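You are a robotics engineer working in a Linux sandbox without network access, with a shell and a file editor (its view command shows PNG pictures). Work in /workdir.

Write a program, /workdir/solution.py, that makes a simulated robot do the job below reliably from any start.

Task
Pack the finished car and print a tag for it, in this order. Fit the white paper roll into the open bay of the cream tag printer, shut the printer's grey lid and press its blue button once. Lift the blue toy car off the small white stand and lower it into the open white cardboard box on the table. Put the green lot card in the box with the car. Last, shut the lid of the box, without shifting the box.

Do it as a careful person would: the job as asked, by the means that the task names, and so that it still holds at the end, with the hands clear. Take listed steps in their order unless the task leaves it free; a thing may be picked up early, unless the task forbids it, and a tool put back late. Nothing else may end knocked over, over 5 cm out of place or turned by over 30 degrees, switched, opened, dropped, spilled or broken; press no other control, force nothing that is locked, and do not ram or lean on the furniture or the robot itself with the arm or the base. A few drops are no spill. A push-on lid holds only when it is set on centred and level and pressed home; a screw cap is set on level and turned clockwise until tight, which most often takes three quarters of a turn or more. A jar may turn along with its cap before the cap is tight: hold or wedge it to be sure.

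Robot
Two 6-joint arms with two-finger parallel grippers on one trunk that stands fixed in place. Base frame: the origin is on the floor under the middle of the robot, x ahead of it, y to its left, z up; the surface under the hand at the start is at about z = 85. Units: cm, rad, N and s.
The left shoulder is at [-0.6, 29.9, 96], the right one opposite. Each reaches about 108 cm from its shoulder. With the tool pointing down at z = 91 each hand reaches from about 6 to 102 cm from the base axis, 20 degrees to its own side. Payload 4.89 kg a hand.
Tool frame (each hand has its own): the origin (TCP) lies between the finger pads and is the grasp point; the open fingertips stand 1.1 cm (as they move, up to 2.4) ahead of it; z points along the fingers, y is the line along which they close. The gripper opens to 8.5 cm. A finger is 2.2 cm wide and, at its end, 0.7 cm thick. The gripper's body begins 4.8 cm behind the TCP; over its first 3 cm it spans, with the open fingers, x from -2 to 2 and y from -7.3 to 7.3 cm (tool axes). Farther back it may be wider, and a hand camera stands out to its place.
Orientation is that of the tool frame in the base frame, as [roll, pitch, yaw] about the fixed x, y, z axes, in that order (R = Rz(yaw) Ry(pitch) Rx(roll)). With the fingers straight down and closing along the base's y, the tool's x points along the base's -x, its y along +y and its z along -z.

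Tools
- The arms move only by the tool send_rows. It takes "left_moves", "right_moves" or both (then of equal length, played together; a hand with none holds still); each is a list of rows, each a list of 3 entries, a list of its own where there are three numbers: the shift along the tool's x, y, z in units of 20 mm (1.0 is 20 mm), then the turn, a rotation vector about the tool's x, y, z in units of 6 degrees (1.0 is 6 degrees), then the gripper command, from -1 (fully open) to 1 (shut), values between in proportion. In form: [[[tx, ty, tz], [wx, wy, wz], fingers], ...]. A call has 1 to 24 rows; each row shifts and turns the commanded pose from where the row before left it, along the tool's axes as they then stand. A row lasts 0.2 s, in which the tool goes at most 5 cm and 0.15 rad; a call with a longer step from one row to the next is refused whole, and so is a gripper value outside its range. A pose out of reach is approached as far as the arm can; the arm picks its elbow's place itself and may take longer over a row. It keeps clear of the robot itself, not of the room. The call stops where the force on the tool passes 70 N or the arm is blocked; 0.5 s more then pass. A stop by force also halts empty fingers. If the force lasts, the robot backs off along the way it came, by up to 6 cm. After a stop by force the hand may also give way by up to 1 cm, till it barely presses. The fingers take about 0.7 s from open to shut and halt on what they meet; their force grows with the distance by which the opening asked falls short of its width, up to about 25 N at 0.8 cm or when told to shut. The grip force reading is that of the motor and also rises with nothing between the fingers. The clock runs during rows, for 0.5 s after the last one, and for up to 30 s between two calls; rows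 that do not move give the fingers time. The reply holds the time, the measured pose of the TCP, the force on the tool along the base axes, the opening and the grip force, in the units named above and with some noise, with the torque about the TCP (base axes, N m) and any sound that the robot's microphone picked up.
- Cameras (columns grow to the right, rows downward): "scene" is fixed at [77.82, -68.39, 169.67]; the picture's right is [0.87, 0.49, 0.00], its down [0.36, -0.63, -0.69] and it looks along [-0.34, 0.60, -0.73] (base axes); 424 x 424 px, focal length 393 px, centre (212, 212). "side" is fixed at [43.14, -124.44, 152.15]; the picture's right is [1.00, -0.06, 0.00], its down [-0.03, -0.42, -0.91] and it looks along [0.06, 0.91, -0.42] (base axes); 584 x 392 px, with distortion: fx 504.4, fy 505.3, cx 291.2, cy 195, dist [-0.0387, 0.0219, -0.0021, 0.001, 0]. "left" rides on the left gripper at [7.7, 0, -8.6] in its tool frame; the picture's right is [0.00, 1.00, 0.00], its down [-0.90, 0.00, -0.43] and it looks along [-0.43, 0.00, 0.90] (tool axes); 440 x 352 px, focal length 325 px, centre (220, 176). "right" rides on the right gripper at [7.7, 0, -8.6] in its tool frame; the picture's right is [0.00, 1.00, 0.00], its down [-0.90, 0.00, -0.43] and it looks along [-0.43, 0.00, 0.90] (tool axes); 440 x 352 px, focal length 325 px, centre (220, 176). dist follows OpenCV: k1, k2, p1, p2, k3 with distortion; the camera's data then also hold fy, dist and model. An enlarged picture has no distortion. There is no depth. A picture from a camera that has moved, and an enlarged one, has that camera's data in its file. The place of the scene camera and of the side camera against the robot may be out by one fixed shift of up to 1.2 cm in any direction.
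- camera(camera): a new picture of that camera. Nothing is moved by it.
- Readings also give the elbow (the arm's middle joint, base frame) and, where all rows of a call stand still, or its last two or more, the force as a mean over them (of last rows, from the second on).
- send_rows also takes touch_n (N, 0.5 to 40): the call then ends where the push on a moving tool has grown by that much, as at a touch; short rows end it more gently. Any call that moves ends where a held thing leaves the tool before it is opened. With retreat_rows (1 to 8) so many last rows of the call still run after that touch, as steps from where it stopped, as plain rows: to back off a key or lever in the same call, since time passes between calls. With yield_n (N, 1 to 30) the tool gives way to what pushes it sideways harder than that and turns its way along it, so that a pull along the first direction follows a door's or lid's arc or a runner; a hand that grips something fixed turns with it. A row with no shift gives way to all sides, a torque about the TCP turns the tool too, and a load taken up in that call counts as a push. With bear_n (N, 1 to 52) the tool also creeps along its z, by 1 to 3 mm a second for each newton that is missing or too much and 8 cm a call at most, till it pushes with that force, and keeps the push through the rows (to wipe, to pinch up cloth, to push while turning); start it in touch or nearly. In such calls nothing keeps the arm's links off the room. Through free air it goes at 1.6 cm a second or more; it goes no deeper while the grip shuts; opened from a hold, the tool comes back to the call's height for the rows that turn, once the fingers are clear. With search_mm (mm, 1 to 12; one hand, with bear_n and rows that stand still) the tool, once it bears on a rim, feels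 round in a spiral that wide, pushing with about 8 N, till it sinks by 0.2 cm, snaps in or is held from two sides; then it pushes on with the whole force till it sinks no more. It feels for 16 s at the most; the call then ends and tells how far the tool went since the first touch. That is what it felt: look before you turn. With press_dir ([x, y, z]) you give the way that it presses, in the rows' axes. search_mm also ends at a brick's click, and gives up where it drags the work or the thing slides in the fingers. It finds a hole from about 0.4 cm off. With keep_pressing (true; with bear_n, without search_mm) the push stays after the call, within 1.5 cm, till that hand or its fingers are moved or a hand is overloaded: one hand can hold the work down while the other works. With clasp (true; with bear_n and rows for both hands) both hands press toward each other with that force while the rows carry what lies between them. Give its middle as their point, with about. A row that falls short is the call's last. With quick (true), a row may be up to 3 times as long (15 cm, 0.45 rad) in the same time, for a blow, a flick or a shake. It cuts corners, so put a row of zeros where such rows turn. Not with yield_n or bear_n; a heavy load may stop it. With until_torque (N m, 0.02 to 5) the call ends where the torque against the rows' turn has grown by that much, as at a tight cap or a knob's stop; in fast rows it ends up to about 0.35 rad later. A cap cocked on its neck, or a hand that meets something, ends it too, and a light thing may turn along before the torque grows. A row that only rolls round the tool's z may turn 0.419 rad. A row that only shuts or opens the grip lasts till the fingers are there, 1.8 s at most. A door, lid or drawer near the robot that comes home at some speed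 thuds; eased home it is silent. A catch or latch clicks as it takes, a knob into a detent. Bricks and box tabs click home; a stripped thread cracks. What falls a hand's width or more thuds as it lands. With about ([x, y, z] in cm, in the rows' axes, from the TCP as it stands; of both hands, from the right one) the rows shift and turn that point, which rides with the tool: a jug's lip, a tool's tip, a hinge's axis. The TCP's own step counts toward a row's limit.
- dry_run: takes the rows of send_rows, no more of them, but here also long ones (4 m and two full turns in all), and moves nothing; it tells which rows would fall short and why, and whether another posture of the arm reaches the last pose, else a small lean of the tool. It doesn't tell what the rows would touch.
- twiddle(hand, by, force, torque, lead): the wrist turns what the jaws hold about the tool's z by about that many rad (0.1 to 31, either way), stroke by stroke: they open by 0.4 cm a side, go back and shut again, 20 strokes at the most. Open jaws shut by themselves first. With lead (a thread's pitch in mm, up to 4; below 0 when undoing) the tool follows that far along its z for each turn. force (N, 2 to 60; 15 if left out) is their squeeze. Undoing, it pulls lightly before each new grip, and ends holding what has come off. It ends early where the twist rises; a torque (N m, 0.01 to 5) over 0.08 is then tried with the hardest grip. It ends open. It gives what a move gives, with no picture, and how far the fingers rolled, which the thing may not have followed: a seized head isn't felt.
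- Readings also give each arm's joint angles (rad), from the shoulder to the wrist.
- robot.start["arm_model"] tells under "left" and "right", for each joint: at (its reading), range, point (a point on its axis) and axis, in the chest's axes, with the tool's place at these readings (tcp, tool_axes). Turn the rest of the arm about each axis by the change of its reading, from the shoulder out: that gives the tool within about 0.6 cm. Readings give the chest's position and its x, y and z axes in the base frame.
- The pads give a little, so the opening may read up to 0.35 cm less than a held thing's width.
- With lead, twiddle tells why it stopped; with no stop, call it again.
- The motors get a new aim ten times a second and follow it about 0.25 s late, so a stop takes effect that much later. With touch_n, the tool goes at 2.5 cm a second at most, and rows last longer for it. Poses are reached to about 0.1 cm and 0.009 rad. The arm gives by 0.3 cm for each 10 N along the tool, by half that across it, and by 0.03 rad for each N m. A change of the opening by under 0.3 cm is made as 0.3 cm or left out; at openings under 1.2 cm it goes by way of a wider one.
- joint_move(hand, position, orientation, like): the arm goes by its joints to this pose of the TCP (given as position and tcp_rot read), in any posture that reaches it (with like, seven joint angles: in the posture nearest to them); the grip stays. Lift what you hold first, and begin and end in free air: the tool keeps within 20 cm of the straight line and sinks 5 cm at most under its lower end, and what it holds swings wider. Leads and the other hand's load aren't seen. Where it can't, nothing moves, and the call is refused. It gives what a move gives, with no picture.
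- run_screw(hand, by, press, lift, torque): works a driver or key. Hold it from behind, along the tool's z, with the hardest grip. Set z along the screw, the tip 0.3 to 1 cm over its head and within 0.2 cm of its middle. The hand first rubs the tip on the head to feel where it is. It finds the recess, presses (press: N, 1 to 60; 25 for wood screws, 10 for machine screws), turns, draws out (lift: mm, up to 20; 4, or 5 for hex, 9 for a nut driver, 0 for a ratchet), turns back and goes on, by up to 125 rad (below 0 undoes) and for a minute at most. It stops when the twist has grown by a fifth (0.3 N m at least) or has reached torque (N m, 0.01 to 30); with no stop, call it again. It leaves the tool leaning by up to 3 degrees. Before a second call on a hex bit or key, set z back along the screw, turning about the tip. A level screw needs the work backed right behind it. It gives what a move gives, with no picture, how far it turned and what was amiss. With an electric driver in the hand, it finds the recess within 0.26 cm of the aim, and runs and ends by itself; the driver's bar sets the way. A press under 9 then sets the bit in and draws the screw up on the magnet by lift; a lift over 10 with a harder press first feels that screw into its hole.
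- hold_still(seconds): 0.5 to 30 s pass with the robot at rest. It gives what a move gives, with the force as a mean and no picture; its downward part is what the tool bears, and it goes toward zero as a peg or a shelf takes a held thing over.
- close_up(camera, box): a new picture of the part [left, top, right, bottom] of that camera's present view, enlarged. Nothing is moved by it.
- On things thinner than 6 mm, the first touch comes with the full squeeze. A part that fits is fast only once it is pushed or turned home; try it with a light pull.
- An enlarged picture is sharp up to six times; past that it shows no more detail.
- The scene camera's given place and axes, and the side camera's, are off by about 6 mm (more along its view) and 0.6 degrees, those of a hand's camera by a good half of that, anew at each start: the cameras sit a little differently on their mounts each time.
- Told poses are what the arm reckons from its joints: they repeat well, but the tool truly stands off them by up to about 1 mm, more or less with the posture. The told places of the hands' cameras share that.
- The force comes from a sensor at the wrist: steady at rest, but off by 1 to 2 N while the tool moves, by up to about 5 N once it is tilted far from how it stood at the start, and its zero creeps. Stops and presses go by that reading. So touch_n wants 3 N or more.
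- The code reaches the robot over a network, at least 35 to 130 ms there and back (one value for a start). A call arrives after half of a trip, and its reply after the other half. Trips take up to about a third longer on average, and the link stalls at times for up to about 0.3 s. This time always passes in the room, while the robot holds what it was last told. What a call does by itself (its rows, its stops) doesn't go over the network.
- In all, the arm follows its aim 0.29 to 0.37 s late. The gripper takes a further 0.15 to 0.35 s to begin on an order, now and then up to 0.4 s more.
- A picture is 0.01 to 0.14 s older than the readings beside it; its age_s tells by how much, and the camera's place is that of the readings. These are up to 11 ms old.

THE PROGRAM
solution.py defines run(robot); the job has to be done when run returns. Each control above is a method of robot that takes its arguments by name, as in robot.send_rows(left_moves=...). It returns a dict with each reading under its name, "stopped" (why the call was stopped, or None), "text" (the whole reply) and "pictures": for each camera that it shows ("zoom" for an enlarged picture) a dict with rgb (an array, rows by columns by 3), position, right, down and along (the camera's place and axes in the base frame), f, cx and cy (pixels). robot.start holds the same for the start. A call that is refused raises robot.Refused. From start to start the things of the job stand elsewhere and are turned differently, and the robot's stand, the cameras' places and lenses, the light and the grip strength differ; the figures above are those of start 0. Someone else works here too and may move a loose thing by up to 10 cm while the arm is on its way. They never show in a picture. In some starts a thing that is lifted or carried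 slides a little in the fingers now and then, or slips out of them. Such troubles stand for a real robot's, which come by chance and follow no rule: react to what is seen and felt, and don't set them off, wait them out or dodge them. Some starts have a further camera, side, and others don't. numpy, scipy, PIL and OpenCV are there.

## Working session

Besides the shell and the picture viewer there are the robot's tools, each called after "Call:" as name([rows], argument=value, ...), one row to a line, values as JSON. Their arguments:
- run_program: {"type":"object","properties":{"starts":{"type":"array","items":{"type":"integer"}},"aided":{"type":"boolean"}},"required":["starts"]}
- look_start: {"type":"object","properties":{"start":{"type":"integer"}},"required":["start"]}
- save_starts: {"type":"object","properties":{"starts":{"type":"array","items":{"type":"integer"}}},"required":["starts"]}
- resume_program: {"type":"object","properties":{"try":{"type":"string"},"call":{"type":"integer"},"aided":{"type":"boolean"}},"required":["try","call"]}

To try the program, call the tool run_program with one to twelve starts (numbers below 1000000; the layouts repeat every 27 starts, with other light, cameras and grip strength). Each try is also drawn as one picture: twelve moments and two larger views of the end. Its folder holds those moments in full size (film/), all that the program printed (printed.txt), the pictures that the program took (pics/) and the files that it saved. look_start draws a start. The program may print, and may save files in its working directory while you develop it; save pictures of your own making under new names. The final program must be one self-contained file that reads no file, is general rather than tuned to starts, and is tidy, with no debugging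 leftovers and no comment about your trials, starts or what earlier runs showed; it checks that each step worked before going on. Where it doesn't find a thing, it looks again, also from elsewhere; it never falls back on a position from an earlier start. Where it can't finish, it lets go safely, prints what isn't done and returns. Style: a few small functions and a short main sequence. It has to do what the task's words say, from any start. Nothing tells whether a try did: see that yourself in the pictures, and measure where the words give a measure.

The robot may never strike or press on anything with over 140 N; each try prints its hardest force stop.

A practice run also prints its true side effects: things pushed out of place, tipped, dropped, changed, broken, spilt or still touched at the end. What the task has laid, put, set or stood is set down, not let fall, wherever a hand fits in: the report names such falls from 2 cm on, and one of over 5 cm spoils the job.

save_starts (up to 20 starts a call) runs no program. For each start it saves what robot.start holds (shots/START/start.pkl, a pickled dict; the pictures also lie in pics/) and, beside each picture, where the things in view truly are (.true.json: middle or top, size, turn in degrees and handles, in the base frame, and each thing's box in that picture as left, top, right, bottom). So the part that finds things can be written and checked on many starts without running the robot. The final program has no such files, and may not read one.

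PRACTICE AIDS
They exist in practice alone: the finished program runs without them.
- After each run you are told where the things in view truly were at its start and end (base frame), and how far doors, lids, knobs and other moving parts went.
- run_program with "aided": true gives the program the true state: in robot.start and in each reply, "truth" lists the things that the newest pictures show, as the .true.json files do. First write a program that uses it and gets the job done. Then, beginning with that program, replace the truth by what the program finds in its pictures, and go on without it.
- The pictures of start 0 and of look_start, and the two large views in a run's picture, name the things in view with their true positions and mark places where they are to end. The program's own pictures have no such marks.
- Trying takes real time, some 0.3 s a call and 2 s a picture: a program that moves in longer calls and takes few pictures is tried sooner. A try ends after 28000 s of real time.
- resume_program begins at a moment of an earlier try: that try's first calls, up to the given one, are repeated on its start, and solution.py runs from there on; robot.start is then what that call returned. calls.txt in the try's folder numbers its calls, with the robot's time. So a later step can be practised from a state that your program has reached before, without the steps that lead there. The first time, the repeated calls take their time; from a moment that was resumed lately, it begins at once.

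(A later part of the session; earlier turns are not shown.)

```bash
cd /workdir && sed -n 1,520p solution.py | head -c 29000
```

```text
"""Loads a tag printer, prints a tag, packs a toy car and its lot card into a box and shuts the box.

Things are found by fitting their outlines to the hand cameras' pictures, and each step is checked by a look.
Poses are 4x4 matrices in the base frame; lengths are in cm and angles in degrees.
"""
from collections import namedtuple
from contextlib import suppress
from itertools import cycle

import cv2
import numpy as np
from scipy.spatial.transform import Rotation, Slerp


def shift(x=0.0, y=0.0, z=0.0):
    pose = np.eye(4)
    pose[:3, 3] = x, y, z
    return pose


def turn(axis, degrees):
    pose = np.eye(4)
    pose[:3, :3] = Rotation.from_euler(axis, degrees, degrees=True).as_matrix()
    return pose


def apply(pose, points):
    return np.asarray(points) @ pose[:3, :3].T + pose[:3, 3]


def heading(pose):
    return np.degrees(np.arctan2(pose[1, 0], pose[0, 0]))


def apart(a, b):
    return np.linalg.norm(a[:3, 3] - b[:3, 3])


def raised(pose, height):
    return shift(z=max(0, height - pose[2, 3])) @ pose


def grid(xs, ys, zs):
    return np.stack(np.meshgrid(xs, ys, zs), -1).reshape(-1, 3).astype(float)


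def span(a, b):
    return np.linspace(a, b, int(abs(b - a) / 1.2) + 2)


def block(low, high):
    """Points that fill the space between two corners."""
    return grid(*map(span, low, high))


inv = np.linalg.inv
DOWN = turn("y", 180)
MOUNT = shift(7.7, 0, -8.6) @ turn("y", -25.5) @ turn("z", 90)
TABLE = 85.0


def line(*corners, step=0.7):
    """Points along a polyline, each with its direction."""
    pieces = []
    for a, b in zip(np.array(corners[:-1], float), np.array(corners[1:], float)):
        count = max(2, round(np.linalg.norm(b - a) / step))
        pieces += [(a + (b - a) * (k + 0.5) / count, b - a) for k in range(count)]
    return np.array(pieces)


def rectangle(x0, x1, y0, y1, z, step=0.7, corner=0.0):
    """The four sides of a level rectangle, less its rounded corners."""
    return np.concatenate([line((x0 + corner, y, z), (x1 - corner, y, z), step=step) for y in (y0, y1)]
                          + [line((x, y0 + corner, z), (x, y1 - corner, z), step=step) for x in (x0, x1)])


def circle(x, y, z, radius, count=24):
    angles = np.arange(count) * 2 * np.pi / count
    return np.array([((x + radius * c, y + radius * s, z), (-s, c, 0)) for c, s in zip(np.cos(angles), np.sin(angles))])


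def placed(pose, outline):
    return np.stack([apply(pose, outline[:, 0]), outline[:, 1] @ pose[:3, :3].T], 1)


def balanced(rgb):
    """Colours relative to the table's white. Its cast is taken where it isn't overexposed; where it is, it stays white."""
    level, burnt = rgb.min(2), rgb > 250
    white, sound = float(np.percentile(level, 87.5)), ~burnt.any(2)
    cast = np.median(rgb[sound & (level >= np.percentile(level[sound], 75))], 0)
    return np.maximum(rgb * cast.min() / cast, burnt * np.minimum(level, white)[..., None]) / white


class View:
    """A picture with its camera's pose, its white-balanced colours and its edges."""

    def __init__(self, picture, pose):
        self.pose, self.f = pose, picture["f"]
        self.centre = np.array([picture["cx"], picture["cy"]]) - 0.5
        rgb = cv2.GaussianBlur(picture["rgb"].astype(np.float32), (0, 0), 0.9)
        self.rgb = balanced(rgb)
        v, u = np.indices(rgb.shape[:2])
        self.hidden = (v > 225) & (abs(u - self.centre[0]) > 100)
        self.fields = {0: self.trace_edges()}

    def trace_edges(self):
        """Thin edges, each as a vector at twice the angle of its direction."""
        soft = np.sqrt(self.rgb)
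        dx, dy = cv2.Sobel(soft, -1, 1, 0) / 8, cv2.Sobel(soft, -1, 0, 1) / 8
        field = np.dstack([(dy * dy - dx * dx).sum(2), -2 * (dx * dy).sum(2)])
        power = np.linalg.norm(field, axis=2) + 1e-12
        strength = np.sqrt(power)
        across = 0.5 * np.arctan2(-field[..., 1], -field[..., 0])
        v, u = np.indices(strength.shape, np.float32)
        sides = [cv2.remap(strength, u + s * np.cos(across), v + s * np.sin(across), cv2.INTER_LINEAR) for s in (1, -1)]
        grain = np.percentile(strength, 30)
        weight = np.clip((strength - 2 * grain - 0.002) / 0.012, 0, 1) * (strength >= np.maximum(*sides))
        return field * (weight / power)[..., None].astype(np.float32)

    def edges(self, blur):
        if blur not in self.fields:
            self.fields[blur] = cv2.GaussianBlur(self.fields[0], (0, 0), blur) * (2.5 * blur)
            self.fields[blur][self.hidden] = np.nan
        return self.fields[blur]

    def pixels(self, points):
        local = apply(inv(self.pose), points)
        return local[..., :2] / np.maximum(local[..., 2:], 1e-3) * self.f + self.centre

    def hide(self, points):
        """Leaves out what a solid with these corners covers in the picture."""
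        if apply(inv(self.pose), points)[:, 2].min() > 1:
            hull = cv2.convexHull(self.pixels(points).astype(np.int32))
            self.hidden |= cv2.fillConvexPoly(np.zeros(self.hidden.shape, np.uint8), hull, 1) > 0

    def shows(self, colour, points):
        """For each point: 1 where the picture has that colour, 0 where it hasn't, nan outside the picture."""
        u, v = np.moveaxis(np.round(self.pixels(points)).astype(int), -1, 0)
        inside = (u >= 0) & (v >= 0) & (u < self.rgb.shape[1]) & (v < self.rgb.shape[0])
        mask = np.where(self.hidden, np.nan, colour(*np.moveaxis(self.rgb, -1, 0)))
        return np.where(inside, mask[v * inside, u * inside], np.nan)

    def agreement(self, outline, poses, slack):
        """For each pose and outline point: 1 on a like edge, about 0 elsewhere, nan outside the picture."""
        local = (inv(self.pose) @ poses).astype(np.float32)
        points = local[:, :3, :3] @ outline[:, 0].T.astype(np.float32) + local[:, :3, 3:]
        along = local[:, :3, :3] @ outline[:, 1].T.astype(np.float32)
        depth = np.maximum(points[:, 2], 1e-3)
        x, y = points[:, 0] / depth, points[:, 1] / depth
        dx, dy = along[:, 0] - x * along[:, 2], along[:, 1] - y * along[:, 2]
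        blur = 2 ** int(np.clip(np.round(np.log2(slack * self.f / np.median(depth) + 1e-6)), 0, 4))
        u, v = x * np.float32(self.f) + np.float32(self.centre[0]), y * np.float32(self.f) + np.float32(self.centre[1])
        edge = cv2.remap(self.edges(blur), u, v, cv2.INTER_LINEAR, borderValue=(np.nan, np.nan))
        return np.clip((edge[..., 0] * (dx * dx - dy * dy) + edge[..., 1] * 2 * dx * dy) / (dx * dx + dy * dy + 1e-9), -0.2, 1)


def support(outline, poses, views, slack=0.0):
    """How much of the outline lies on edges, from 0 to 1, for each pose."""
    scores = []
    for start in range(0, len(poses), 4000):
        hits = np.hstack([view.agreement(outline, poses[start:start + 4000], slack) for view in views])
        seen = np.maximum(np.isfinite(hits).sum(1), 0.8 * len(outline))
        scores.append(np.nansum(hits, 1) / seen)
    return np.concatenate(scores)


def nudged(pose, steps):
    """The pose after each step of x, y, z and three turns in its own axes."""
    moves = np.tile(np.eye(4), (len(steps), 1, 1))
    moves[:, :3, :3] = Rotation.from_rotvec(steps[:, 3:], degrees=True).as_matrix()
    moves[:, :3, 3] = steps[:, :3]
    return pose @ moves


def fit(outline, pose, spread, views):
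    """Slides an outline onto the pictures' edges; gives its pose and its support."""
    random = np.random.default_rng(0)
    lever = np.radians(np.linalg.norm(outline[:, 0] - outline[:, 0].mean(0), axis=1).mean())
    mean, spread = np.zeros(6), np.array(spread, float)
    cover = np.diag(spread ** 2)
    slack = 0.5 * max(spread[:3].max(), spread[3:].max() * lever)
    for _ in range(16):
        steps = random.multivariate_normal(mean, cover, 250, method="eigh")
        best = steps[np.argsort(-support(outline, nudged(pose, steps), views, slack))[:30]]
        cover = 0.35 * cover + 0.65 * (best - mean).T @ (best - mean) / len(best)
        mean, slack = best.mean(0), slack * 0.72
    pose = nudged(pose, mean[None])
    return pose[0], support(outline, pose, views)[0]


def mirrored(outline):
    """The outline together with its mirror image in y."""
    return np.concatenate([outline, outline * (1, -1, 1)])


OPEN_PADS = mirrored(np.concatenate([
    line((-1.06, 4.25, -1.6), (-1.06, 4.25, 0.5), step=0.2),
    line((-0.6, 4.25, 1.08), (0.6, 4.25, 1.08), step=0.12),
    line((1.0, 4.3, 0.89), (1.0, 4.87, 0.89), step=0.06),
    line((1.1, 4.92, -2.63), (1.1, 4.92, 0.5), step=0.2),
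    line((1.1, 4.4, -2.63), (1.1, 4.4, 0.5), step=0.3),
    line((1.1, 4.4, -2.63), (1.1, 4.92, -2.63), step=0.07)]))


def camera_pose(picture):
    pose = shift(*picture["position"])
    pose[:3, :3] = Rotation.from_matrix(np.transpose([picture[axis] for axis in ("right", "down", "along")])).as_matrix()
    return pose


def true_mount(pictures):
    """Where a hand's camera truly sits on the tool, from how it sees its own open pads."""
    views = [View(picture, np.eye(4)) for picture in pictures]
    for view in views:
        view.hidden[:] = False
    pads = placed(inv(MOUNT), OPEN_PADS)
    tries = [fit(pads, shift(z=depth), (0.3, 0.3, 0.4, 0, 0, 0.3), views) for depth in (-0.8, 0, 0.8)]
    error, quality = max(tries, key=lambda found: found[1])
    return MOUNT @ inv(error) if quality > 0.4 else MOUNT


def blue(r, g, b):
    return (b > 1.5 * r + 0.03) & (b > 1.1 * g)


def yellow(r, g, b):
    return (g > 1.4 * b + 0.05) & (r > g) & (r < 1.5 * g)


def orange(r, g, b):
    return (r > 1.5 * g + 0.05) & (g > 1.1 * b)


def green(r, g, b):
    return (g > 1.05 * r) & (g > b) & (g > 0.525 * (r + b)) & (r > 0.2) & (r > 0.7 * g)


def cardboard(r, g, b):
    return (g > 0.15) & (b > 0.84 * r) & (b < (1.09 - 0.125 * g) * r) & (abs(g - r) < 0.06 * r)


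def dark(r, g, b):
    return (r < 0.45) & (g < 0.45) & (b < 0.45)


def pale(r, g, b):
    return (r > 0.55) & (g > 0.55) & (b > 0.5)


def paper(r, g, b):
    return (g > 0.97) & (r > 1.035 * b) & (abs(r - g) < 0.04)


# A shape's patch has its colour, and so has its origin, which lies at one of its heights. It looks the same after a
# turn by its period. Step and spread set the search for it, and least is the support that it needs. The origins: on the
# roll's top face or in its middle, on the printer's button, the car's roof, the card's middle and the box's hinge.
Shape = namedtuple("Shape", "outline colour patch heights period step spread least bulk")
ROLL = Shape(
    outline=np.concatenate([circle(0, 0, 0, 2.9, 36), circle(0, 0, 0, 0.95, 16)]),
    colour=dark, patch=grid(0, 0, 0), heights=(91.0, 92.7, 99.4), period=0, step=0.5, spread=(0.4, 0.4, 0.1, 0, 0, 0), least=0.47,
    bulk=block((-2.9, -2.9, -6), (2.9, 2.9, 0)))
LYING_ROLL = Shape(
    outline=mirrored(np.concatenate([placed(turn("x", 90), circle(0, 0, 3, 2.9, 40)[3:18]),
                                     line((2.9, 0, 0), (2.9, 3, 0), step=0.45), line((-2.9, 0, 0), (-2.9, 3, 0), step=0.45)])),
    colour=paper, patch=grid((-1, 1), (-2, 0, 2), 2.7), heights=(87.9,), period=180, step=0.6, spread=(0.5, 0.5, 0.2, 0, 0, 4),
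    least=0.45, bulk=block((-2.9, -3, -2.9), (2.9, 3, 2.9)))
PRINTER = Shape(
    outline=np.concatenate([circle(0, 0, 0, 0.97, 16), circle(4.05, -1.1, -0.5, 0.5, 8), circle(4.05, 8.0, -0.5, 0.5, 8),
                            rectangle(-0.85, 0.95, 2.45, 8.0, -0.5, step=0.5),
                            line((9, -0.15, -0.5), (2.75, -0.15, -0.5), (2.75, 7.05, -0.5), (9, 7.05, -0.5)),
                            line((12, -1.95, -0.5), (-2.4, -1.95, -0.5), (-2.4, 8.85, -0.5), (12, 8.85, -0.5), step=1.0)]),
    colour=blue, patch=grid(0, 0, 0), heights=(93.9,), period=360, step=0.5, spread=(0.4, 0.4, 0.1, 0, 0, 3), least=0.38,
    bulk=np.vstack([block((-2.4, -2, -8), (12.5, 9, -0.5)), block((11, -2, 0), (12.5, 9, 10))]))
CAR = Shape(
    outline=np.concatenate([rectangle(-2.42, 2.42, -2.88, 2.88, 0, step=0.25, corner=1.0), circle(0.6, 0, 0.3, 0.45, 8),
                            rectangle(-9.9, 6.3, -4.05, 4.05, -3.0, step=0.5, corner=2.0)]),
    colour=yellow, patch=grid((-1.5, 0, 1.5), (-1.8, 1.8), 0), heights=(94.2, 91.4), period=360, step=0.7,
    spread=(0.5, 0.5, 0.3, 0, 0, 4), least=0.35, bulk=block((-10.1, -4.2, -6.2), (6.4, 4.2, 0)))
CARD = Shape(
    outline=rectangle(-6.35, 6.35, -3.8, 3.8, 0, step=0.5),
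    colour=green, patch=grid((-5, -2, 2, 5), (-2.6, 0, 2.6), 0), heights=(85.1, 87.3, 89.5, 91.7, 93.9), period=180, step=1.0,
    spread=(0.7, 0.7, 1.0, 3, 5, 4), least=0.35, bulk=block((-6.4, -3.8, 0), (6.4, 3.8, 0)))
FLAT_CARD = CARD._replace(heights=(85.1,), spread=(0.7, 0.7, 0, 0, 0, 4))
CARD_REST = CARD._replace(bulk=block((-3.7, -2.1, -6.5), (3.7, 2.1, -0.5)))
DRIVER = Shape(
    outline=circle(0, 0, 0, 1.7, 24),
    colour=orange, patch=grid(0, 0, 0), heights=(105.0,), period=0, step=0.5, spread=(0.4, 0.4, 0, 0, 0, 0), least=0.2,
    bulk=block((-2, -2, -18), (2, 2, 1.5)))
BOX_LID = np.concatenate([line((-9.75, 0, 0), (-9.75, -11.1, 0), (9.75, -11.1, 0), (9.75, 0, 0), step=1.0),
                          line((-9, -11.4, -1.7), (9, -11.4, -1.7), step=1.0)])


def open_box(lid):
    """The box with its lid at that angle."""
    swing = turn("x", -lid)
    outline = np.concatenate([rectangle(-9.7, 9.7, -11.1, -0.3, -0.25), placed(swing, BOX_LID)])
    patch = np.vstack([grid((-8, -3, 3, 8), (-9.7, -1.5), -1), grid((-8, 8), -5.6, -1),
                       apply(swing, grid((-8, -3, 3, 8), (-3, -6, -9), 0))])
    cover = np.vstack([block((-9.8, -11.2, 0), (9.8, 0, 0)), block((-9, -11.1, -2), (9, -11.1, -1))])
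    bulk = np.vstack([block((-9.8, -11.2, -8.6), (9.8, 0, 0)), apply(swing, cover)])
    return Shape(outline, cardboard, patch, heights=(93.7,), period=360, step=1.5, spread=(0.8, 0.8, 0, 0, 0, 4), least=0.3, bulk=bulk)


def share(colour, points, views):
    """Of the points along the last axis but one, the share that the pictures show in that colour."""
    votes = np.concatenate([view.shows(colour, points) for view in views], -1)
    return np.nansum(votes, -1) / np.maximum(np.isfinite(votes).sum(-1), 0.7 * points.shape[-2])


def tint(shape, poses, views):
    return share(shape.colour, shape.patch @ poses[:, :3, :3].transpose(0, 2, 1) + poses[:, None, :3, 3], views)


def find(shape, views, near=(62, 0), within=75):
    """The pose at which the pictures show the shape best, with its support."""
    offsets = np.arange(-within, within, shape.step)
    spots = grid(near[0] + offsets, near[1] + offsets, shape.heights)
    spots = spots[(np.hypot(*(spots[:, :2] - near[:2]).T) < within) & (share(shape.colour, spots[:, None], views) > 0.4)]
    poses = np.array([turn("z", yaw) for yaw in range(0, max(shape.period, 1), 9)], np.float32)[None].repeat(len(spots), 0)
    poses[..., :3, 3] = spots[:, None]
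    poses = poses.reshape(-1, 4, 4)
    tints = tint(shape, poses, views)
    poses, tints = poses[tints > 0.4], tints[tints > 0.4]
    if not len(poses):
        return None, 0
    scores = tints ** 2 * support(shape.outline[::2], poses, views, 0.5 * shape.step)
    found = []
    for _ in range(6):
        start = poses[np.argmax(scores)].astype(float)
        pose, quality = fit(shape.outline, start, shape.spread, views)
        found.append((pose, quality * min(1, 0.2 + tint(shape, pose[None], views)[0])))
        scores[(np.linalg.norm(poses[:, :3, 3] - start[:3, 3], axis=1) < 2) & (poses[:, :3, 0] @ start[:3, 0] > 0.95)] = -1
    return max(found, key=lambda result: result[1])


class Mishap(Exception):
    """A step went wrong in a way that a new try may put right."""


class Thing:
    """A thing on the table: the shapes that it may show and, while that is known, its pose."""

    def __init__(self, name, *shapes):
        self.name, self.shapes, self.shape, self.pose = name, shapes, shapes[0], None

    def search(self, views):
        for shape in self.shapes:
            pose, quality = find(shape, views)
            if self.pose is None and quality > shape.least:
                self.shape, self.pose = shape, pose

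    def sight(self, *views):
        """Where the pictures show it, at or near its last place."""
        pose, quality = fit(self.shape.outline, self.pose, np.multiply(self.shape.spread, 0.7), views)
        if quality > 0.65:
            return pose
        elsewhere, better = find(self.shape, views, self.pose[:2, 3], 13)
        if better > max(quality + 0.1, self.shape.least):
            return elsewhere
        if quality < 0.8 * self.shape.least:
            self.pose = None
            raise Mishap(f"the {self.name} is no longer in sight")
        return pose

    def check(self, *views):
        """Takes its pose anew from the pictures; tells how far it has moved."""
        before, self.pose = self.pose, self.sight(*views)
        return apart(before, self.pose)


# What a hand holds, its pose in the tool's frame and its width between the fingers.
Load = namedtuple("Load", "thing seat width")
OPEN = 8.5


def aimed(point, distance, bearing=0, pitch=0):
    """The tool's pose at which its camera looks at a point, pitched from straight down toward a bearing."""
    camera = shift(*point) @ turn("z", bearing) @ turn("y", -pitch) @ DOWN @ shift(z=-distance) @ turn("z", 90)
    return camera @ inv(MOUNT)


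def solids(opening):
    """The gripper as blocks in its own frame: fingers, links, body, wrist, camera and plug."""
    fingers, links = opening / 2 + 1.3, 6.1 + 0.14 * opening
    return np.array([[(-1.1, -fingers, -3), (1.1, fingers, 2.4 - 0.018 * opening ** 2)], [(-2, -links, -8.5), (2, links, -2.6)],
                     [(-3.8, -3.8, -15), (3.8, 3.8, -8)], [(-6, -6, -30), (6, 6, -15)],
                     [(3, -4, -12), (9.8, 4, -7.5)], [(-6.4, -2.5, -14), (-3, 2.5, -9)]])


class Hand:
    """One arm with its gripper and its camera."""

    def __init__(self, robot, side):
        self.robot, self.side, self.sign = robot, side, 1 if side == "left" else -1
        self.opening, self.load, self.other, self.clicks = OPEN, None, None, 0
        self.note(robot.start)
        pictures = [robot.start["pictures"][side], robot.camera(camera=side)["pictures"][side]]
        self.correction = inv(camera_pose(pictures[0])) @ self.pose @ true_mount(pictures)

    def note(self, reply):
        self.width = reply[self.side + "_gripper_width"]
        self.pose = shift(*reply[self.side + "_position"])
        self.pose[:3, :3] = Rotation.from_euler("xyz", reply[self.side + "_tcp_rot"]).as_matrix()

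    def mind_load(self, reply):
        slipped = f"({self.side} hand): the held thing left" in (reply["stopped"] or "")
        if self.load and (slipped or reply[self.side + "_gripper_width"] < self.load.width - 1):
            lost, self.load = self.load, None
            raise Mishap(f"the {lost.thing.name} slipped out of the fingers")

    def bearing(self, point):
        """The direction in which the arm stretches to a point."""
        return np.degrees(np.arctan2(point[1] - 42 * self.sign, point[0] - 6))

    def split(self, pose):
        """The tool's lean, and its yaw as the wrist has to take it: within half a turn of the arm's direction."""
        arm = self.bearing(pose[:3, 3])
        rotation = Rotation.from_matrix((pose @ DOWN)[:3, :3])
        yaw = (2 * np.degrees(np.arctan2(*rotation.as_quat()[2:])) - arm + 180) % 360 - 180 + arm
        return rotation * Rotation.from_euler("z", -yaw, degrees=True), yaw

    def twist(self, pose):
        return abs(self.split(pose)[1] - self.bearing(pose[:3, 3]))

    def path(self, goals, pace, origin=None):
        """Poses on straight lines through the goals, eased at each and at most pace cm apart."""
        poses = []
        for start, goal in zip([self.pose if origin is None else origin, *goals], goals):
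            (lean0, yaw0), (lean1, yaw1) = self.split(start), self.split(goal)
            angle = abs(yaw1 - yaw0) + np.degrees((lean0.inv() * lean1).magnitude())
            count = int(np.ceil(1.5 * max(apart(start, goal) / pace, angle / 8, 0.1)))
            leans = Slerp([0, 1], Rotation.concatenate([lean0, lean1]))
            for t in np.arange(1, count + 1) / count:
                s = min(t * t * (3 - 2 * t), 1)
                pose = shift(*start[:3, 3] + s * (goal - start)[:3, 3])
                pose[:3, :3] = leans(s).as_matrix()
                poses.append(pose @ turn("z", yaw0 + s * (yaw1 - yaw0)) @ DOWN)
        return poses

    def rows(self, poses):
        steps = inv(np.array([self.pose, *poses[:-1]])) @ np.array(poses)
        turns = Rotation.from_matrix(steps[:, :3, :3]).as_rotvec(degrees=True) / 6
        return [[(step[:3, 3] / 2).tolist(), spin.tolist(), 1 - 2 * self.opening / OPEN] for step, spin in zip(steps, turns)]

    def follow(self, poses, **options):
        """Moves through the poses; tells why it was stopped, if it was."""
        rows = self.rows(poses)
        for first in range(0, len(rows), 24):
            reply = self.robot.send_rows(**{self.side + "_moves": rows[first:first + 24]}, **options)
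            self.note(reply)
            self.clicks += "click" in reply["text"].partition("heard:")[2]
            self.mind_load(reply)
            self.other.mind_load(reply)
            if reply["stopped"]:
                return reply["stopped"]

    def move(self, *goals, pace=4.5, **options):
        stopped = self.follow(self.path(goals, pace) + [goals[-1]], **options)
        if stopped or apart(self.pose, goals[-1]) > 0.6:
            raise Mishap(f"the {self.side} hand didn't get through: {stopped or 'out of reach'}")

    def touch(self, goal, force):
        """Creeps toward the goal till it meets something; tells how far short it ended."""
        self.follow(self.path([goal], 0.5), touch_n=force)
        return apart(self.pose, goal)

    def blocks(self):
        """The gripper and its load as blocks in the tool's frame."""
        bulk = apply(self.load.seat, self.load.thing.shape.bulk) if self.load else np.zeros((1, 3))
        return np.vstack([solids(self.width), [[bulk.min(0), bulk.max(0)]]])

    def way(self, goal):
        """Up till all on the table is cleared, across, and down to the goal; a load keeps well inside the table's edge."""
        start, end = (raised(pose, 109.5 + self.blocks()[..., 2].max()) for pose in (self.pose, goal))
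        inside = [shift(max(0, 42 - (pose @ self.load.seat)[0, 3])) @ pose for pose in (start, end) if self.load and apart(start, end) > 20]
        return [start, *inside, end, goal]

    def travel(self, goal):
        self.move(*self.way(goal), pace=3.5 if self.load else 4.5)

    def reaches(self, route):
        poses = self.path(self.way(route[0]) + route[1:], 30)
        poses = poses[::-(len(poses) // 24 + 1)][::-1]
        return "every row is in reach" in self.robot.dry_run(**{self.side + "_moves": self.rows(poses)})["text"]

    def choose(self, options, route=lambda option: option):
        """The first of the options whose route the arm can take."""
        for option in options:
            if self.reaches(route(option)):
                return option
        raise Mishap(f"the {self.side} hand has no way to get there")

    def grip(self, opening):
        self.opening = min(opening, OPEN)
        self.follow([self.pose])

    def take(self, thing, pose, width):
        self.grip(0)
        if abs(self.width - width) > 0.4:
            raise Mishap(f"the fingers missed the {thing.name}")
        self.load, thing.pose = Load(thing, inv(self.pose) @ pose, width), None

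    def ease_off(self, points):
        """Lifts the load just off its place, and a little aside if it would graze a neighbour on its way up."""
        def room(pose):
            return min(clearance([shift(z=up) @ pose for up in range(7)], self.blocks(), points), 1)

        self.move(max([shift(x, y, 0.5) @ self.pose for x, y in ((0, 0), (1.5, 0), (0, 1.5), (-1.5, 0), (0, -1.5))], key=room), pace=0.5)

    def release(self, opening):
        self.load = None
        self.grip(opening)

    def see(self, with_load=False):
        """A view from the hand's camera that leaves out the other hand and, unless asked for, what that holds."""
        picture = self.robot.camera(camera=self.side)["pictures"][self.side]
        view = View(picture, camera_pose(picture) @ self.correction)
        for corners in self.other.blocks()[:-1 if with_load else None]:
            view.hide(apply(self.other.pose, grid(*corners.T)))
        return view
```

```bash
cd /workdir && awk 'NR>=478' solution.py | head -c 29500
```

```text
    def travel(self, goal):
        self.move(*self.way(goal), pace=3.5 if self.load else 4.5)

    def reaches(self, route):
        poses = self.path(self.way(route[0]) + route[1:], 30)
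        poses = poses[::-(len(poses) // 24 + 1)][::-1]
        return "every row is in reach" in self.robot.dry_run(**{self.side + "_moves": self.rows(poses)})["text"]

    def choose(self, options, route=lambda option: option):
        """The first of the options whose route the arm can take."""
        for option in options:
            if self.reaches(route(option)):
                return option
        raise Mishap(f"the {self.side} hand has no way to get there")

    def grip(self, opening):
        self.opening = min(opening, OPEN)
        self.follow([self.pose])

    def take(self, thing, pose, width):
        self.grip(0)
        if abs(self.width - width) > 0.4:
            raise Mishap(f"the fingers missed the {thing.name}")
        self.load, thing.pose = Load(thing, inv(self.pose) @ pose, width), None

    def ease_off(self, points):
        """Lifts the load just off its place, and a little aside if it would graze a neighbour on its way up."""
        def room(pose):
            return min(clearance([shift(z=up) @ pose for up in range(7)], self.blocks(), points), 1)

        self.move(max([shift(x, y, 0.5) @ self.pose for x, y in ((0, 0), (1.5, 0), (0, 1.5), (-1.5, 0), (0, -1.5))], key=room), pace=0.5)

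    def release(self, opening):
        self.load = None
        self.grip(opening)

    def see(self, with_load=False):
        """A view from the hand's camera that leaves out the other hand and, unless asked for, what that holds."""
        picture = self.robot.camera(camera=self.side)["pictures"][self.side]
        view = View(picture, camera_pose(picture) @ self.correction)
        for corners in self.other.blocks()[:-1 if with_load else None]:
            view.hide(apply(self.other.pose, grid(*corners.T)))
        return view

    def look(self, point, distance, bearings, pitch):
        """Looks at a point along the first of the bearings that the arm can take."""
        self.travel(self.choose([aimed(point, distance, bearing, pitch) for bearing in bearings], lambda pose: [pose]))
        return self.see()

    def look_down(self, point, aside=0):
        """Looks straight down on a point, turned aside from the arm's direction as far as asked or as it can."""
        return self.look(point, 32, self.bearing(point) + np.array([aside, aside * 0.6, 0, 50, -50]), 0)

    def reseat(self, outline, views):
        """Finds how the load has slid along the pads and pivoted on them."""
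        pose, quality = fit(placed(self.load.seat, outline), self.pose, (0.4, 0, 0.5, 0, 4, 0), views)
        if quality < 0.25:
            raise Mishap(f"the {self.load.thing.name} can't be seen in the hand")
        self.load = self.load._replace(seat=inv(self.pose) @ pose @ self.load.seat)

    def park(self):
        self.travel(shift(42, 52 * self.sign, 122) @ DOWN)

    def withdraw(self):
        """Backs out of whatever the hand was doing, keeping its load."""
        if self.pose[2, 3] < 112:
            self.grip(0 if self.load else self.width + 0.8)
            self.follow(self.path([self.pose @ shift(z=-6)], 1.5))
        self.park()
        if not self.load:
            self.grip(OPEN)


def clearance(poses, blocks, points):
    """The least distance between the points and the blocks carried through the poses; negative inside one."""
    least = np.inf
    for pose in poses:
        local = apply(inv(pose), points)[:, None]
        beyond = np.maximum(blocks[:, 0] - local, local - blocks[:, 1])
        least = min(least, (np.linalg.norm(np.maximum(beyond, 0), axis=2) + np.minimum(beyond.max(2), 0)).min(initial=np.inf))
    return least


def by_room(options, room, enough=2.5):
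    """The options that leave any room: first, in their order, those with enough of it, then the roomier ones."""
    rooms = np.array([min(room(option), enough) for option in options])
    return [options[k] for k in np.argsort(-rooms, kind="stable") if rooms[k] > 0.2]


# Sets of spots (x, y toward the hand's own side, pitch) at which a hand looks to survey the table. As the table is
# longer on the left, the left hand adds the far spot to each set.
OUTLOOKS = (((48, 16, 5), (46, 38, 5), (72, 28, 12)), ((44, 2, 10), (42, 26, 0), (62, 32, 8)),
            ((40, 12, 0), (44, 32, 5), (68, 14, 25)), ((46, -8, 22), (58, 22, 5), (50, 44, 15)))
FAR_SPOT = 70, 56, 20


class Bench:
    """The two hands and what they know of the things on the table."""

    def __init__(self, robot):
        self.hands = self.left, self.right = Hand(robot, "left"), Hand(robot, "right")
        self.left.other, self.right.other = self.right, self.left
        self.roll, self.printer = Thing("roll", ROLL, LYING_ROLL), Thing("printer", PRINTER)
        self.car, self.card, self.box = Thing("car", CAR), Thing("card", CARD), Thing("box", open_box(100))
        self.loose = [self.roll, self.printer, self.car, self.card, self.box, Thing("card's rest", CARD_REST), Thing("screwdriver", DRIVER)]
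        self.outlooks, self.lid, self.pressed = cycle(OUTLOOKS), 100.0, False

    def holds(self, thing):
        return any(hand.load and hand.load.thing is thing for hand in self.hands)

    def survey(self):
        """Looks over the table, from other places each time, for all that has no known place."""
        views, outlook = [], next(self.outlooks)
        for hand, spots in (self.left, (*outlook, FAR_SPOT)), (self.right, outlook):
            for x, y, pitch in spots:
                point = x, y * hand.sign, TABLE
                views.append(hand.look(point, 56, (0, hand.bearing(point)), pitch))
            hand.park()
        for thing in self.loose:
            if thing.pose is None and not self.holds(thing):
                thing.search(views)

    def locate(self, thing):
        for _ in OUTLOOKS:
            if thing.pose is None:
                self.survey()
        if thing.pose is None:
            raise Mishap(f"the {thing.name} is nowhere in sight")
        return thing.pose

    def obstacles(self, but=None):
        """Points that fill the things which a hand may run into."""
        clouds = [apply(thing.pose, thing.shape.bulk) for thing in self.loose if thing is not but and thing.pose is not None]
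        return np.vstack([np.empty((0, 3)), *clouds])

    def set_down(self, hand):
        """Sets a hand's load on a free spot at the front of the table."""
        blocks, points = hand.blocks(), self.obstacles()
        spots = [shift(40, y, TABLE + blocks[..., 2].max()) @ turn("z", -90 * hand.sign) @ DOWN for y in sorted(range(-21, 45, 3), key=abs)]
        spots = by_room(spots, lambda spot: clearance([shift(z=up) @ spot for up in range(0, 21, 5)], blocks, points), 6)
        spot = hand.choose(spots, lambda spot: [spot])
        hand.travel(shift(z=3) @ spot)
        hand.touch(shift(z=-1.5) @ spot, 3)
        hand.release(OPEN)
        hand.withdraw()

    def start_over(self, keep=None):
        """Backs the hands out and frees them of all but the thing to keep."""
        first, second = sorted(self.hands, key=lambda hand: (bool(hand.load), hand.pose[2, 3]))
        with suppress(Mishap):
            first.withdraw()
        second.withdraw()
        first.withdraw()
        for hand in self.hands:
            if hand.load and hand.load.thing is not keep:
                self.set_down(hand)


def pick_from_above(bench, hand, thing, grips, width):
    """Comes down on a thing in stages, looking at it anew at each, and takes it by the roomiest grip."""
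    def descent(grip):
        return [thing.pose @ grip @ shift(z=-back) for back in range(20, -1, -2)]

    points = bench.obstacles(thing)
    for _ in range(3):
        grip = hand.choose(by_room(grips, lambda grip: clearance(descent(grip), solids(OPEN), points)), lambda grip: descent(grip)[::5])
        hand.travel(descent(grip)[0])
        if thing.check(hand.see()) > 1.5:
            continue
        hand.move(descent(grip)[-1] @ shift(z=-5))
        if thing.check(hand.see()) > 1.5:
            continue
        hand.move(descent(grip)[-1], pace=0.5, touch_n=6)
        hand.take(thing, thing.pose, width)
        return hand.ease_off(points)
    raise Mishap(f"the {thing.name} doesn't stay put")


# The tool's pose, from the middle of the lying roll, as the right hand holds it by its end faces.
END_GRIP = DOWN @ shift(z=-2.8)


def pick_roll(bench):
    """The left hand takes the roll if it stands, the right if it lies; from too far off the other brings it nearer."""
    roll, above = bench.roll, shift(z=20) @ bench.locate(bench.roll)
    if roll.shape is ROLL:
        yaws = sorted(range(-90, 100, 15), key=lambda yaw: abs(yaw - 45))
        hand, grips, width = bench.left, [turn("z", yaw) @ DOWN @ shift(z=0.5) for yaw in yaws], 5.7
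    else:
        hand, grips, width = bench.right, [turn("z", yaw) @ END_GRIP for yaw in (0, 180)], 6.0
    if any(hand.reaches([above @ grip]) for grip in grips):
        return pick_from_above(bench, hand, roll, grips, width)
    pick_from_above(bench, hand.other, roll, grips, width)
    bench.set_down(hand.other)
    pick_roll(bench)


def hand_over(giver, taker, grasp, pose, width):
    """The taker closes in on the thing at that pose and grips it; the giver lets go and makes way."""
    taker.move(grasp @ shift(z=-4), pace=2)
    taker.move(grasp, pace=0.5, touch_n=6)
    taker.take(giver.load.thing, pose, width)
    giver.release(OPEN)
    giver.move(giver.pose @ shift(z=-8))
    giver.park()


def hand_over_roll(bench):
    """The left hand holds the roll out aslant, and the right takes it by its end faces."""
    left, right, points = bench.left, bench.right, bench.obstacles()
    giving, taking = turn("x", -45) @ turn("z", 90) @ DOWN @ shift(z=-2.5), turn("x", 45) @ END_GRIP
    swept = [shift(z=up) @ pose @ shift(z=-back) for pose in (giving, taking) for up in (0, 5, 10) for back in (0, 8)]
    middles = [shift(x, y, z) for z in (98, 103, 108, 113) for y in (-28, -34, -22) for x in (48, 42, 54)]
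    middles = by_room(middles, lambda middle: clearance(middle @ swept, solids(OPEN), points), 4)
    middle = left.choose(middles, lambda middle: [middle @ giving])
    left.travel(middle @ giving)
    right.travel(middle @ taking @ shift(z=-10))
    foot = circle(0, 0, -6, 2.9, 48)
    outline = np.concatenate([ROLL.outline, foot[apply(left.load.seat, foot[:, 0])[:, 0] > 0.5]])
    left.reseat(outline, [left.see(), right.see(with_load=True)])
    roll = left.pose @ left.load.seat
    grasp = shift(*apply(roll, (0, 0, -3))) @ turn("x", np.degrees(np.arctan2(roll[2, 2], roll[1, 2]))) @ END_GRIP
    hand_over(left, right, grasp, roll, 6.0)


def over_bay(bench, x, z, lean):
    """The hand's pose that holds the roll's middle x beyond the middle of the bay and z above its rim."""
    return bench.locate(bench.printer) @ shift(6.9 + x, 3.45, z - 0.65) @ turn("y", -lean) @ END_GRIP


def look_at_printer(bench):
    bench.right.travel(over_bay(bench, -4.5, 15, 6))
    view = bench.right.see()
    bench.printer.check(view)
    return view


def load_roll(bench):
    hand = bench.right
    for neighbour in bench.box, bench.card:
        bench.locate(neighbour)
    look_at_printer(bench)
    hand.park()
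    pick_roll(bench)
    if bench.left.load:
        hand_over_roll(bench)
    hand.move(raised(hand.pose, 100), pace=2.5)
    ahead = over_bay(bench, -6, 7, 15)
    low_way_is_free = clearance(hand.path([ahead], 3), hand.blocks(), bench.obstacles(bench.printer)) > 2
    hand.move(*[ahead] if low_way_is_free else hand.way(ahead), pace=3)
    hand.move(over_bay(bench, -1.2, 7, 10), over_bay(bench, -0.3, 4, 4), pace=2)
    if hand.touch(over_bay(bench, -0.3, -1.8, 4), 4) > 2.2:
        raise Mishap("the roll doesn't go into the bay")
    hand.move(hand.pose @ shift(z=-0.1))
    hand.release(6.8)
    hand.move(over_bay(bench, -0.5, 4, 6), over_bay(bench, -4, 15, 10))
    hand.grip(OPEN)


def printer_shows(bench, colour, patch):
    """The share of a patch on the printer that has this colour, seen from above."""
    view = look_at_printer(bench)
    return share(colour, apply(bench.printer.pose, patch), [view])


def roll_is_in(bench):
    return printer_shows(bench, pale, grid((6.1, 6.9, 7.7), np.linspace(1.25, 5.65, 9), -1.9)) > 0.9


def lid_route(hinge, length, opening, tool):
    """Poses at which the shut fingers stay behind a lid's free edge as it swings shut."""
    route, side = [], np.sign(tool[:3, 0] @ hinge[:3, 1])
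    for angle in np.linspace(opening, 0, int(opening / 4) + 2):
        edge = apply(hinge @ turn("x", -angle), (0, -length, 0.1))
        contact = edge + 1.8 * (hinge @ turn("x", -min(angle, 90)))[:3, 1]
        route.append(shift(*contact) @ tool @ shift(1.1 * side, 0, -2.4))
    return route


def shut_lid(hand, route, force):
    """Leads a lid round by the route and presses it home."""
    hand.grip(0)
    hand.travel(route[0] @ shift(z=-6))
    hand.move(route[0], pace=0.5, touch_n=force)
    if hand.follow(route[1:-3]) or hand.touch(shift(z=-1) @ route[-1], force) > 1.5:
        raise Mishap("something keeps the lid from shutting")
    hand.move(hand.pose @ shift(z=-5))
    hand.grip(OPEN)


def shut_printer(bench):
    printer = bench.locate(bench.printer)
    hinge = printer @ shift(12.3, 3.45, 0.2) @ turn("z", -90)
    shut_lid(bench.right, lid_route(hinge, 10.1, 92, turn("z", heading(printer)) @ turn("y", -25) @ DOWN), 5)


def printer_is_shut(bench):
    return printer_shows(bench, pale, grid((3.2, 5, 7), (-1.1, 3.45, 8), 0.2)) < 0.1


def print_tag(bench):
    hand, button = bench.right, bench.locate(bench.printer) @ DOWN @ shift(z=-2.4)
    if bench.pressed:
        return
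    hand.grip(0)
    hand.travel(button @ shift(z=-2))
    clicks = hand.clicks
    hand.touch(button @ shift(z=0.8), 6)
    hand.move(button @ shift(z=-4))
    bench.pressed = hand.clicks > clicks
    hand.grip(OPEN)


def tag_is_out(bench):
    return printer_shows(bench, pale, grid(span(-6, -3.5), span(1.5, 5.4), -6)) > 0.4


def look_into_box(bench, *asides):
    """Takes the box's place and its lid's angle from above; opposed views make up for the camera's aim."""
    box, poses = bench.box, []
    bench.right.park()
    for aside in asides:
        view = bench.left.look_down(apply(bench.locate(box), (0, -4.5, 0)), aside)
        box.check(view)
        poses.append(box.pose)
    if apart(poses[0], poses[-1]) > 1.5:
        raise Mishap("the box has moved")
    angles, change = np.arange(50, 153.0), inv(poses[0]) @ poses[-1]
    bench.lid = angles[np.argmax(support(BOX_LID, box.pose @ [turn("x", -angle) for angle in angles], [view]))]
    box.shape, box.pose = open_box(bench.lid), poses[0] @ shift(*change[:3, 3] / 2) @ turn("z", heading(change) / 2)
    return view


# How a thing goes into the box: its pose at a station, the stations (y, z, lean) in the box's frame on its way in and on
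# the hand's way out, the opening that lets it go, and the slants to the box from which the other hand can watch.
Passage = namedtuple("Passage", "seating way_in way_out opening slants")
CAR_PASSAGE = Passage(shift(x=1.85), [(-8, 20.5, 10), (-7.1, 8, 10), (-6.9, 6.5, 10), (-6.9, 1.5, 10), (-6.3, -0.5, 3), (-6.3, -3.1, 3)],
                      [(-6.6, 1.5, 3), (-8.4, 2.5, 10), (-8, 20.5, 10)], 6.4, (35, 145))
CARD_PASSAGE = Passage(turn("x", 90) @ shift(y=3.8), [(-7, 9, 20), (-3, 2, 24), (-0.9, -2.5, 24), (-0.7, -4.5, 24), (-0.6, -7.1, 18)],
                       [(-1.7, -4, 24), (-5, 2, 24), (-7, 9, 20)], 1.2, (55, 125, 235, 305))


def box_routes(bench, hand, passage):
    """The hand's poses at the stations of a passage, with its load facing either way."""
    routes = [[bench.box.pose @ shift(0, y, z) @ turn("x", lean) @ turn("z", facing) @ passage.seating @ inv(hand.load.seat)
               for y, z, lean in passage.way_in + passage.way_out] for facing in (0, 180)]
    return sorted(routes, key=lambda route: hand.twist(route[0]))


def lower_into_box(bench, hand, passage):
    """Lowers a hand's load into the box and lets it go, while the other hand watches from the side."""
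    watcher, box, bottom = hand.other, bench.box.pose, len(passage.way_in) - 1
    bearings = sorted(hand.sign * np.arange(45, 151, 15),
                      key=lambda bearing: -np.cos(np.radians(bearing - heading(box) - passage.slants)).max())
    hand.travel(hand.choose(box_routes(bench, hand, passage))[0])
    watcher.look(apply(box, (0, -4, 4)), 44, bearings, 50)
    hand.reseat(hand.load.thing.shape.outline, [hand.see(), watcher.see(with_load=True)])
    route = hand.choose(box_routes(bench, hand, passage))
    for station in route[:2]:
        hand.move(station, pace=2)
        if apart(box, bench.box.sight(watcher.see())) > 1.3:
            raise Mishap("the box has moved")
    hand.move(*route[2:bottom], pace=0.5, touch_n=5)
    if hand.touch(route[bottom], 3) > 2.5:
        raise Mishap(f"the {hand.load.thing.name} doesn't go into the box")
    hand.release(passage.opening)
    hand.move(*route[bottom + 1:], pace=2)
    hand.grip(OPEN)


def pack_car(bench):
    hand = bench.left
    bench.locate(bench.car)
    look_into_box(bench, -90, 90)
    pick_from_above(bench, hand, bench.car, [shift(-0.6, 0, 0.5) @ turn("z", yaw) @ DOWN for yaw in (0, 180)], 5.65)
    hand.move(raised(hand.pose, 116), pace=2.5)
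    lower_into_box(bench, hand, CAR_PASSAGE)


def car_is_in(bench):
    view, box = look_into_box(bench, 0), bench.box.pose
    car, quality = find(CAR, [view], apply(box, (0, -5.6, 0)), 5)
    return quality > CAR.least and car[2, 3] < 92.8 and abs(car[:3, 0] @ box[:3, 0]) > 0.97


# The card's pose in the frame of the tool that pinches the middle of a long edge.
PINCHED = shift(z=4.75) @ turn("x", -90)


def pinch(hand, card, side, along, slope, rise, opening):
    """Pinches the card's long edge on that side by its faces, sloping down to a point a little above it."""
    pads = card.pose @ side @ shift(along, 1.9, rise) @ turn("x", slope - 90) @ DOWN @ shift(z=-2.4)
    grasp = pads @ turn("z", 90 + 90 * hand.sign)
    hand.grip(opening)
    hand.travel(grasp @ shift(z=-6))
    if card.check(hand.see()) > 1:
        card.pose = None
        raise Mishap("the card has moved")
    hand.move(grasp, pace=0.5, touch_n=6)
    hand.take(card, pads @ PINCHED @ shift(x=along), 0)
    hand.move(shift(z=10) @ hand.pose, pace=2)


def pick_card(bench):
    """The right hand pinches the card where it stands out over its rest; a fallen one is fetched from the table."""
    hand, card, middle = bench.right, bench.card, bench.locate(bench.card)[:3, 3]
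    if middle[2] < TABLE + 5:
        return fetch_flat_card(bench, bench.left if middle[1] > 0 else bench.right)
    card.check(hand.look(middle, 33, (60, 30, 90), 30), hand.look(middle, 33, (0, 30, -30), 5))
    if card.pose[2, 3] < TABLE + 5:
        raise Mishap("the card has fallen")
    pinch(hand, card, turn("z", 180 * (card.pose[0, 1] < 0)), 0, 18, 1.3, 4)


def table_edge(hand):
    """How far ahead the table begins, from the lines of the metal strip along its front."""
    strip = np.concatenate([line((x, 15 * hand.sign, TABLE), (x, 35 * hand.sign, TABLE)) for x in (0, 1.8, 2.8, 4.3)])
    view, xs = hand.look_down((32, 25 * hand.sign, TABLE)), np.arange(21, 38, 0.1)
    scores = support(strip, np.array([shift(x) for x in xs]), [view], 0.15)
    if scores.max() < 0.2:
        raise Mishap("the table's edge can't be seen")
    return xs[scores.argmax()]


def drag_route(bench, hand, edge):
    """The fingertips' way with the flat card, to where its end stands out over the edge and the wrist has room."""
    def room(route):
        poses, wrist = hand.path(route, 5, route[0]), shift(edge, route[-1][1, 3] - 18 * hand.sign, TABLE)
        return min(clearance(poses, solids(5.5), points), clearance([wrist], np.array([[(-9, -10, 12), (6, 10, 26)]]), points),
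                   clearance(poses @ inv(route[0]) @ start, np.array([[(-5.4, -2.8, 0), (5.4, 2.8, 0)]]), points))

    card, points, (x, y, z) = bench.card.pose, bench.obstacles(bench.card), bench.card.pose[:3, 3]
    start, front = card @ turn("z", 180 * (card[0, 0] < 0)), min(x, edge + 6)
    spots = sorted(np.arange(19, 35, 5) * hand.sign, key=lambda spot: abs(spot - y))
    ways = [[start, *(shift(u - x, v - y) @ start for u, v in (bend, (front, spot))), shift(edge + 2, spot, z) @ turn("z", -12 * hand.sign)]
            for spot in spots for bend in ((x, y), (x, spot), (front, y))]
    presses = [shift(x=along) @ turn("z", yaw) @ DOWN @ shift(z=-1.9) for along, yaw in ((4.5, 0), (2, -90), (2, 90), (0, 0))]
    return hand.choose(by_room([[stop @ press for stop in way] for press in presses for way in ways], room, 1.2))


def slide_card(bench, hand, edge):
    """Drags the card there stroke by stroke, as it lags behind the fingertips."""
    card = bench.card
    card.shape, card.pose = FLAT_CARD, shift(*card.pose[:2, 3], TABLE + 0.1) @ turn("z", heading(card.pose))
    for _ in range(16):
        card.check(hand.look_down(card.pose[:3, 3]))
        route = drag_route(bench, hand, edge)
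        if abs((route[-1] - route[0])[0, 3]) < 0.7 and apart(route[0], route[-1]) < 1.8 and route[0][:3, 0] @ route[-1][:3, 0] > 0.99:
            return
        hand.grip(5.5)
        hand.travel(shift(z=3) @ route[0])
        hand.touch(shift(z=-1) @ route[0], 3)
        hand.follow(hand.path([shift(z=hand.pose[2, 3] - stop[2, 3]) @ stop for stop in route[1:]], 1.2)[:16], bear_n=8)
        card.pose = shift(*(hand.pose - route[0])[:2, 3]) @ card.pose
        hand.follow(hand.path([shift(z=4) @ hand.pose], 2))
    raise Mishap("the card doesn't follow the fingers")


def fetch_flat_card(bench, hand):
    """Slides the card out over the table's front edge and pinches it there, reaching outward along the edge."""
    card, edge = bench.card, table_edge(hand)
    slide_card(bench, hand, edge)
    side = turn("z", 180 * (card.pose[1, 1] * hand.sign > 0))
    border = card.pose @ side @ shift(y=3.8)
    pinch(hand, card, side, (edge - 2.8 - border[0, 3]) / border[0, 0], 14, 1.7, 6)


def hand_over_card(bench):
    """The right hand holds the card out level, and the left pinches its other long edge."""
    left, right = bench.left, bench.right
    right.travel(shift(45, -18, 124) @ turn("z", -135) @ turn("x", -90) @ DOWN)
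    grasp = right.pose @ right.load.seat @ turn("x", 180) @ inv(PINCHED)
    left.travel(grasp @ shift(z=-9))
    hand_over(right, left, grasp, grasp @ PINCHED, 0)


def pack_card(bench):
    """Stands the card in the gap between the car and the wall that bears the hinge."""
    left, right = bench.hands
    look_into_box(bench, 90, -90)
    left.park()
    if not bench.holds(bench.card):
        pick_card(bench)
    if right.load and not any(map(right.reaches, box_routes(bench, right, CARD_PASSAGE))):
        hand_over_card(bench)
    lower_into_box(bench, left if left.load else right, CARD_PASSAGE)


def card_is_in(bench):
    view = look_into_box(bench, 0)
    return share(green, apply(bench.box.pose, grid(span(-9, 9), np.arange(-10.8, 0, 0.4), 0)), [view]) > 0.015


def shut_box(bench):
    hand, box, points = bench.left, bench.locate(bench.box), bench.obstacles(bench.box)
    routes = [lid_route(box, 11.15, bench.lid + 10, turn("z", heading(box) + yaw) @ DOWN) for yaw in (90, 270)]
    routes = by_room(sorted(routes, key=lambda route: hand.twist(route[0])), lambda route: clearance(route[::3], solids(0), points))
    shut_lid(hand, hand.choose(routes), 4)


def box_is_shut(bench):
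    top = apply(bench.box.pose, grid(span(-9, 9), span(-10.5, -0.5), 0))
    view = bench.left.look_down(top.mean(0))
    return share(pale, top, [view]) > 0.85 and share(blue, top, [view]) < 0.01


def attempt(robot, bench, act, worked, cargo):
    """Does a step till a look shows that it worked; before each new try the hands back off."""
    for again in range(8):
        try:
            if again:
                bench.start_over(keep=bench.card)
                if cargo and not bench.holds(cargo) and cargo.pose is None and worked(bench):
                    return True
            act(bench)
            if worked(bench):
                return True
        except (Mishap, robot.Refused) as trouble:
            print("Trouble:", trouble)
    return False


def run(robot):
    bench = Bench(robot)
    steps = [("fit the roll into the printer", load_roll, roll_is_in, bench.roll),
             ("shut the printer's lid", shut_printer, printer_is_shut, None),
             ("print the tag", print_tag, tag_is_out, None),
             ("lower the car into the box", pack_car, car_is_in, bench.car),
             ("put the card in the box", pack_card, card_is_in, bench.card),
             ("shut the box", shut_box, box_is_shut, None)]
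    while steps and attempt(robot, bench, *steps[0][1:]):
        cargo = steps.pop(0)[-1]
        bench.loose = [thing for thing in bench.loose if thing is not cargo]
    try:
        bench.start_over()
    except (Mishap, robot.Refused) as trouble:
        print("Trouble:", trouble)
    print("Not done: " + "; ".join(step[0] for step in steps) if steps else "All done.")
```

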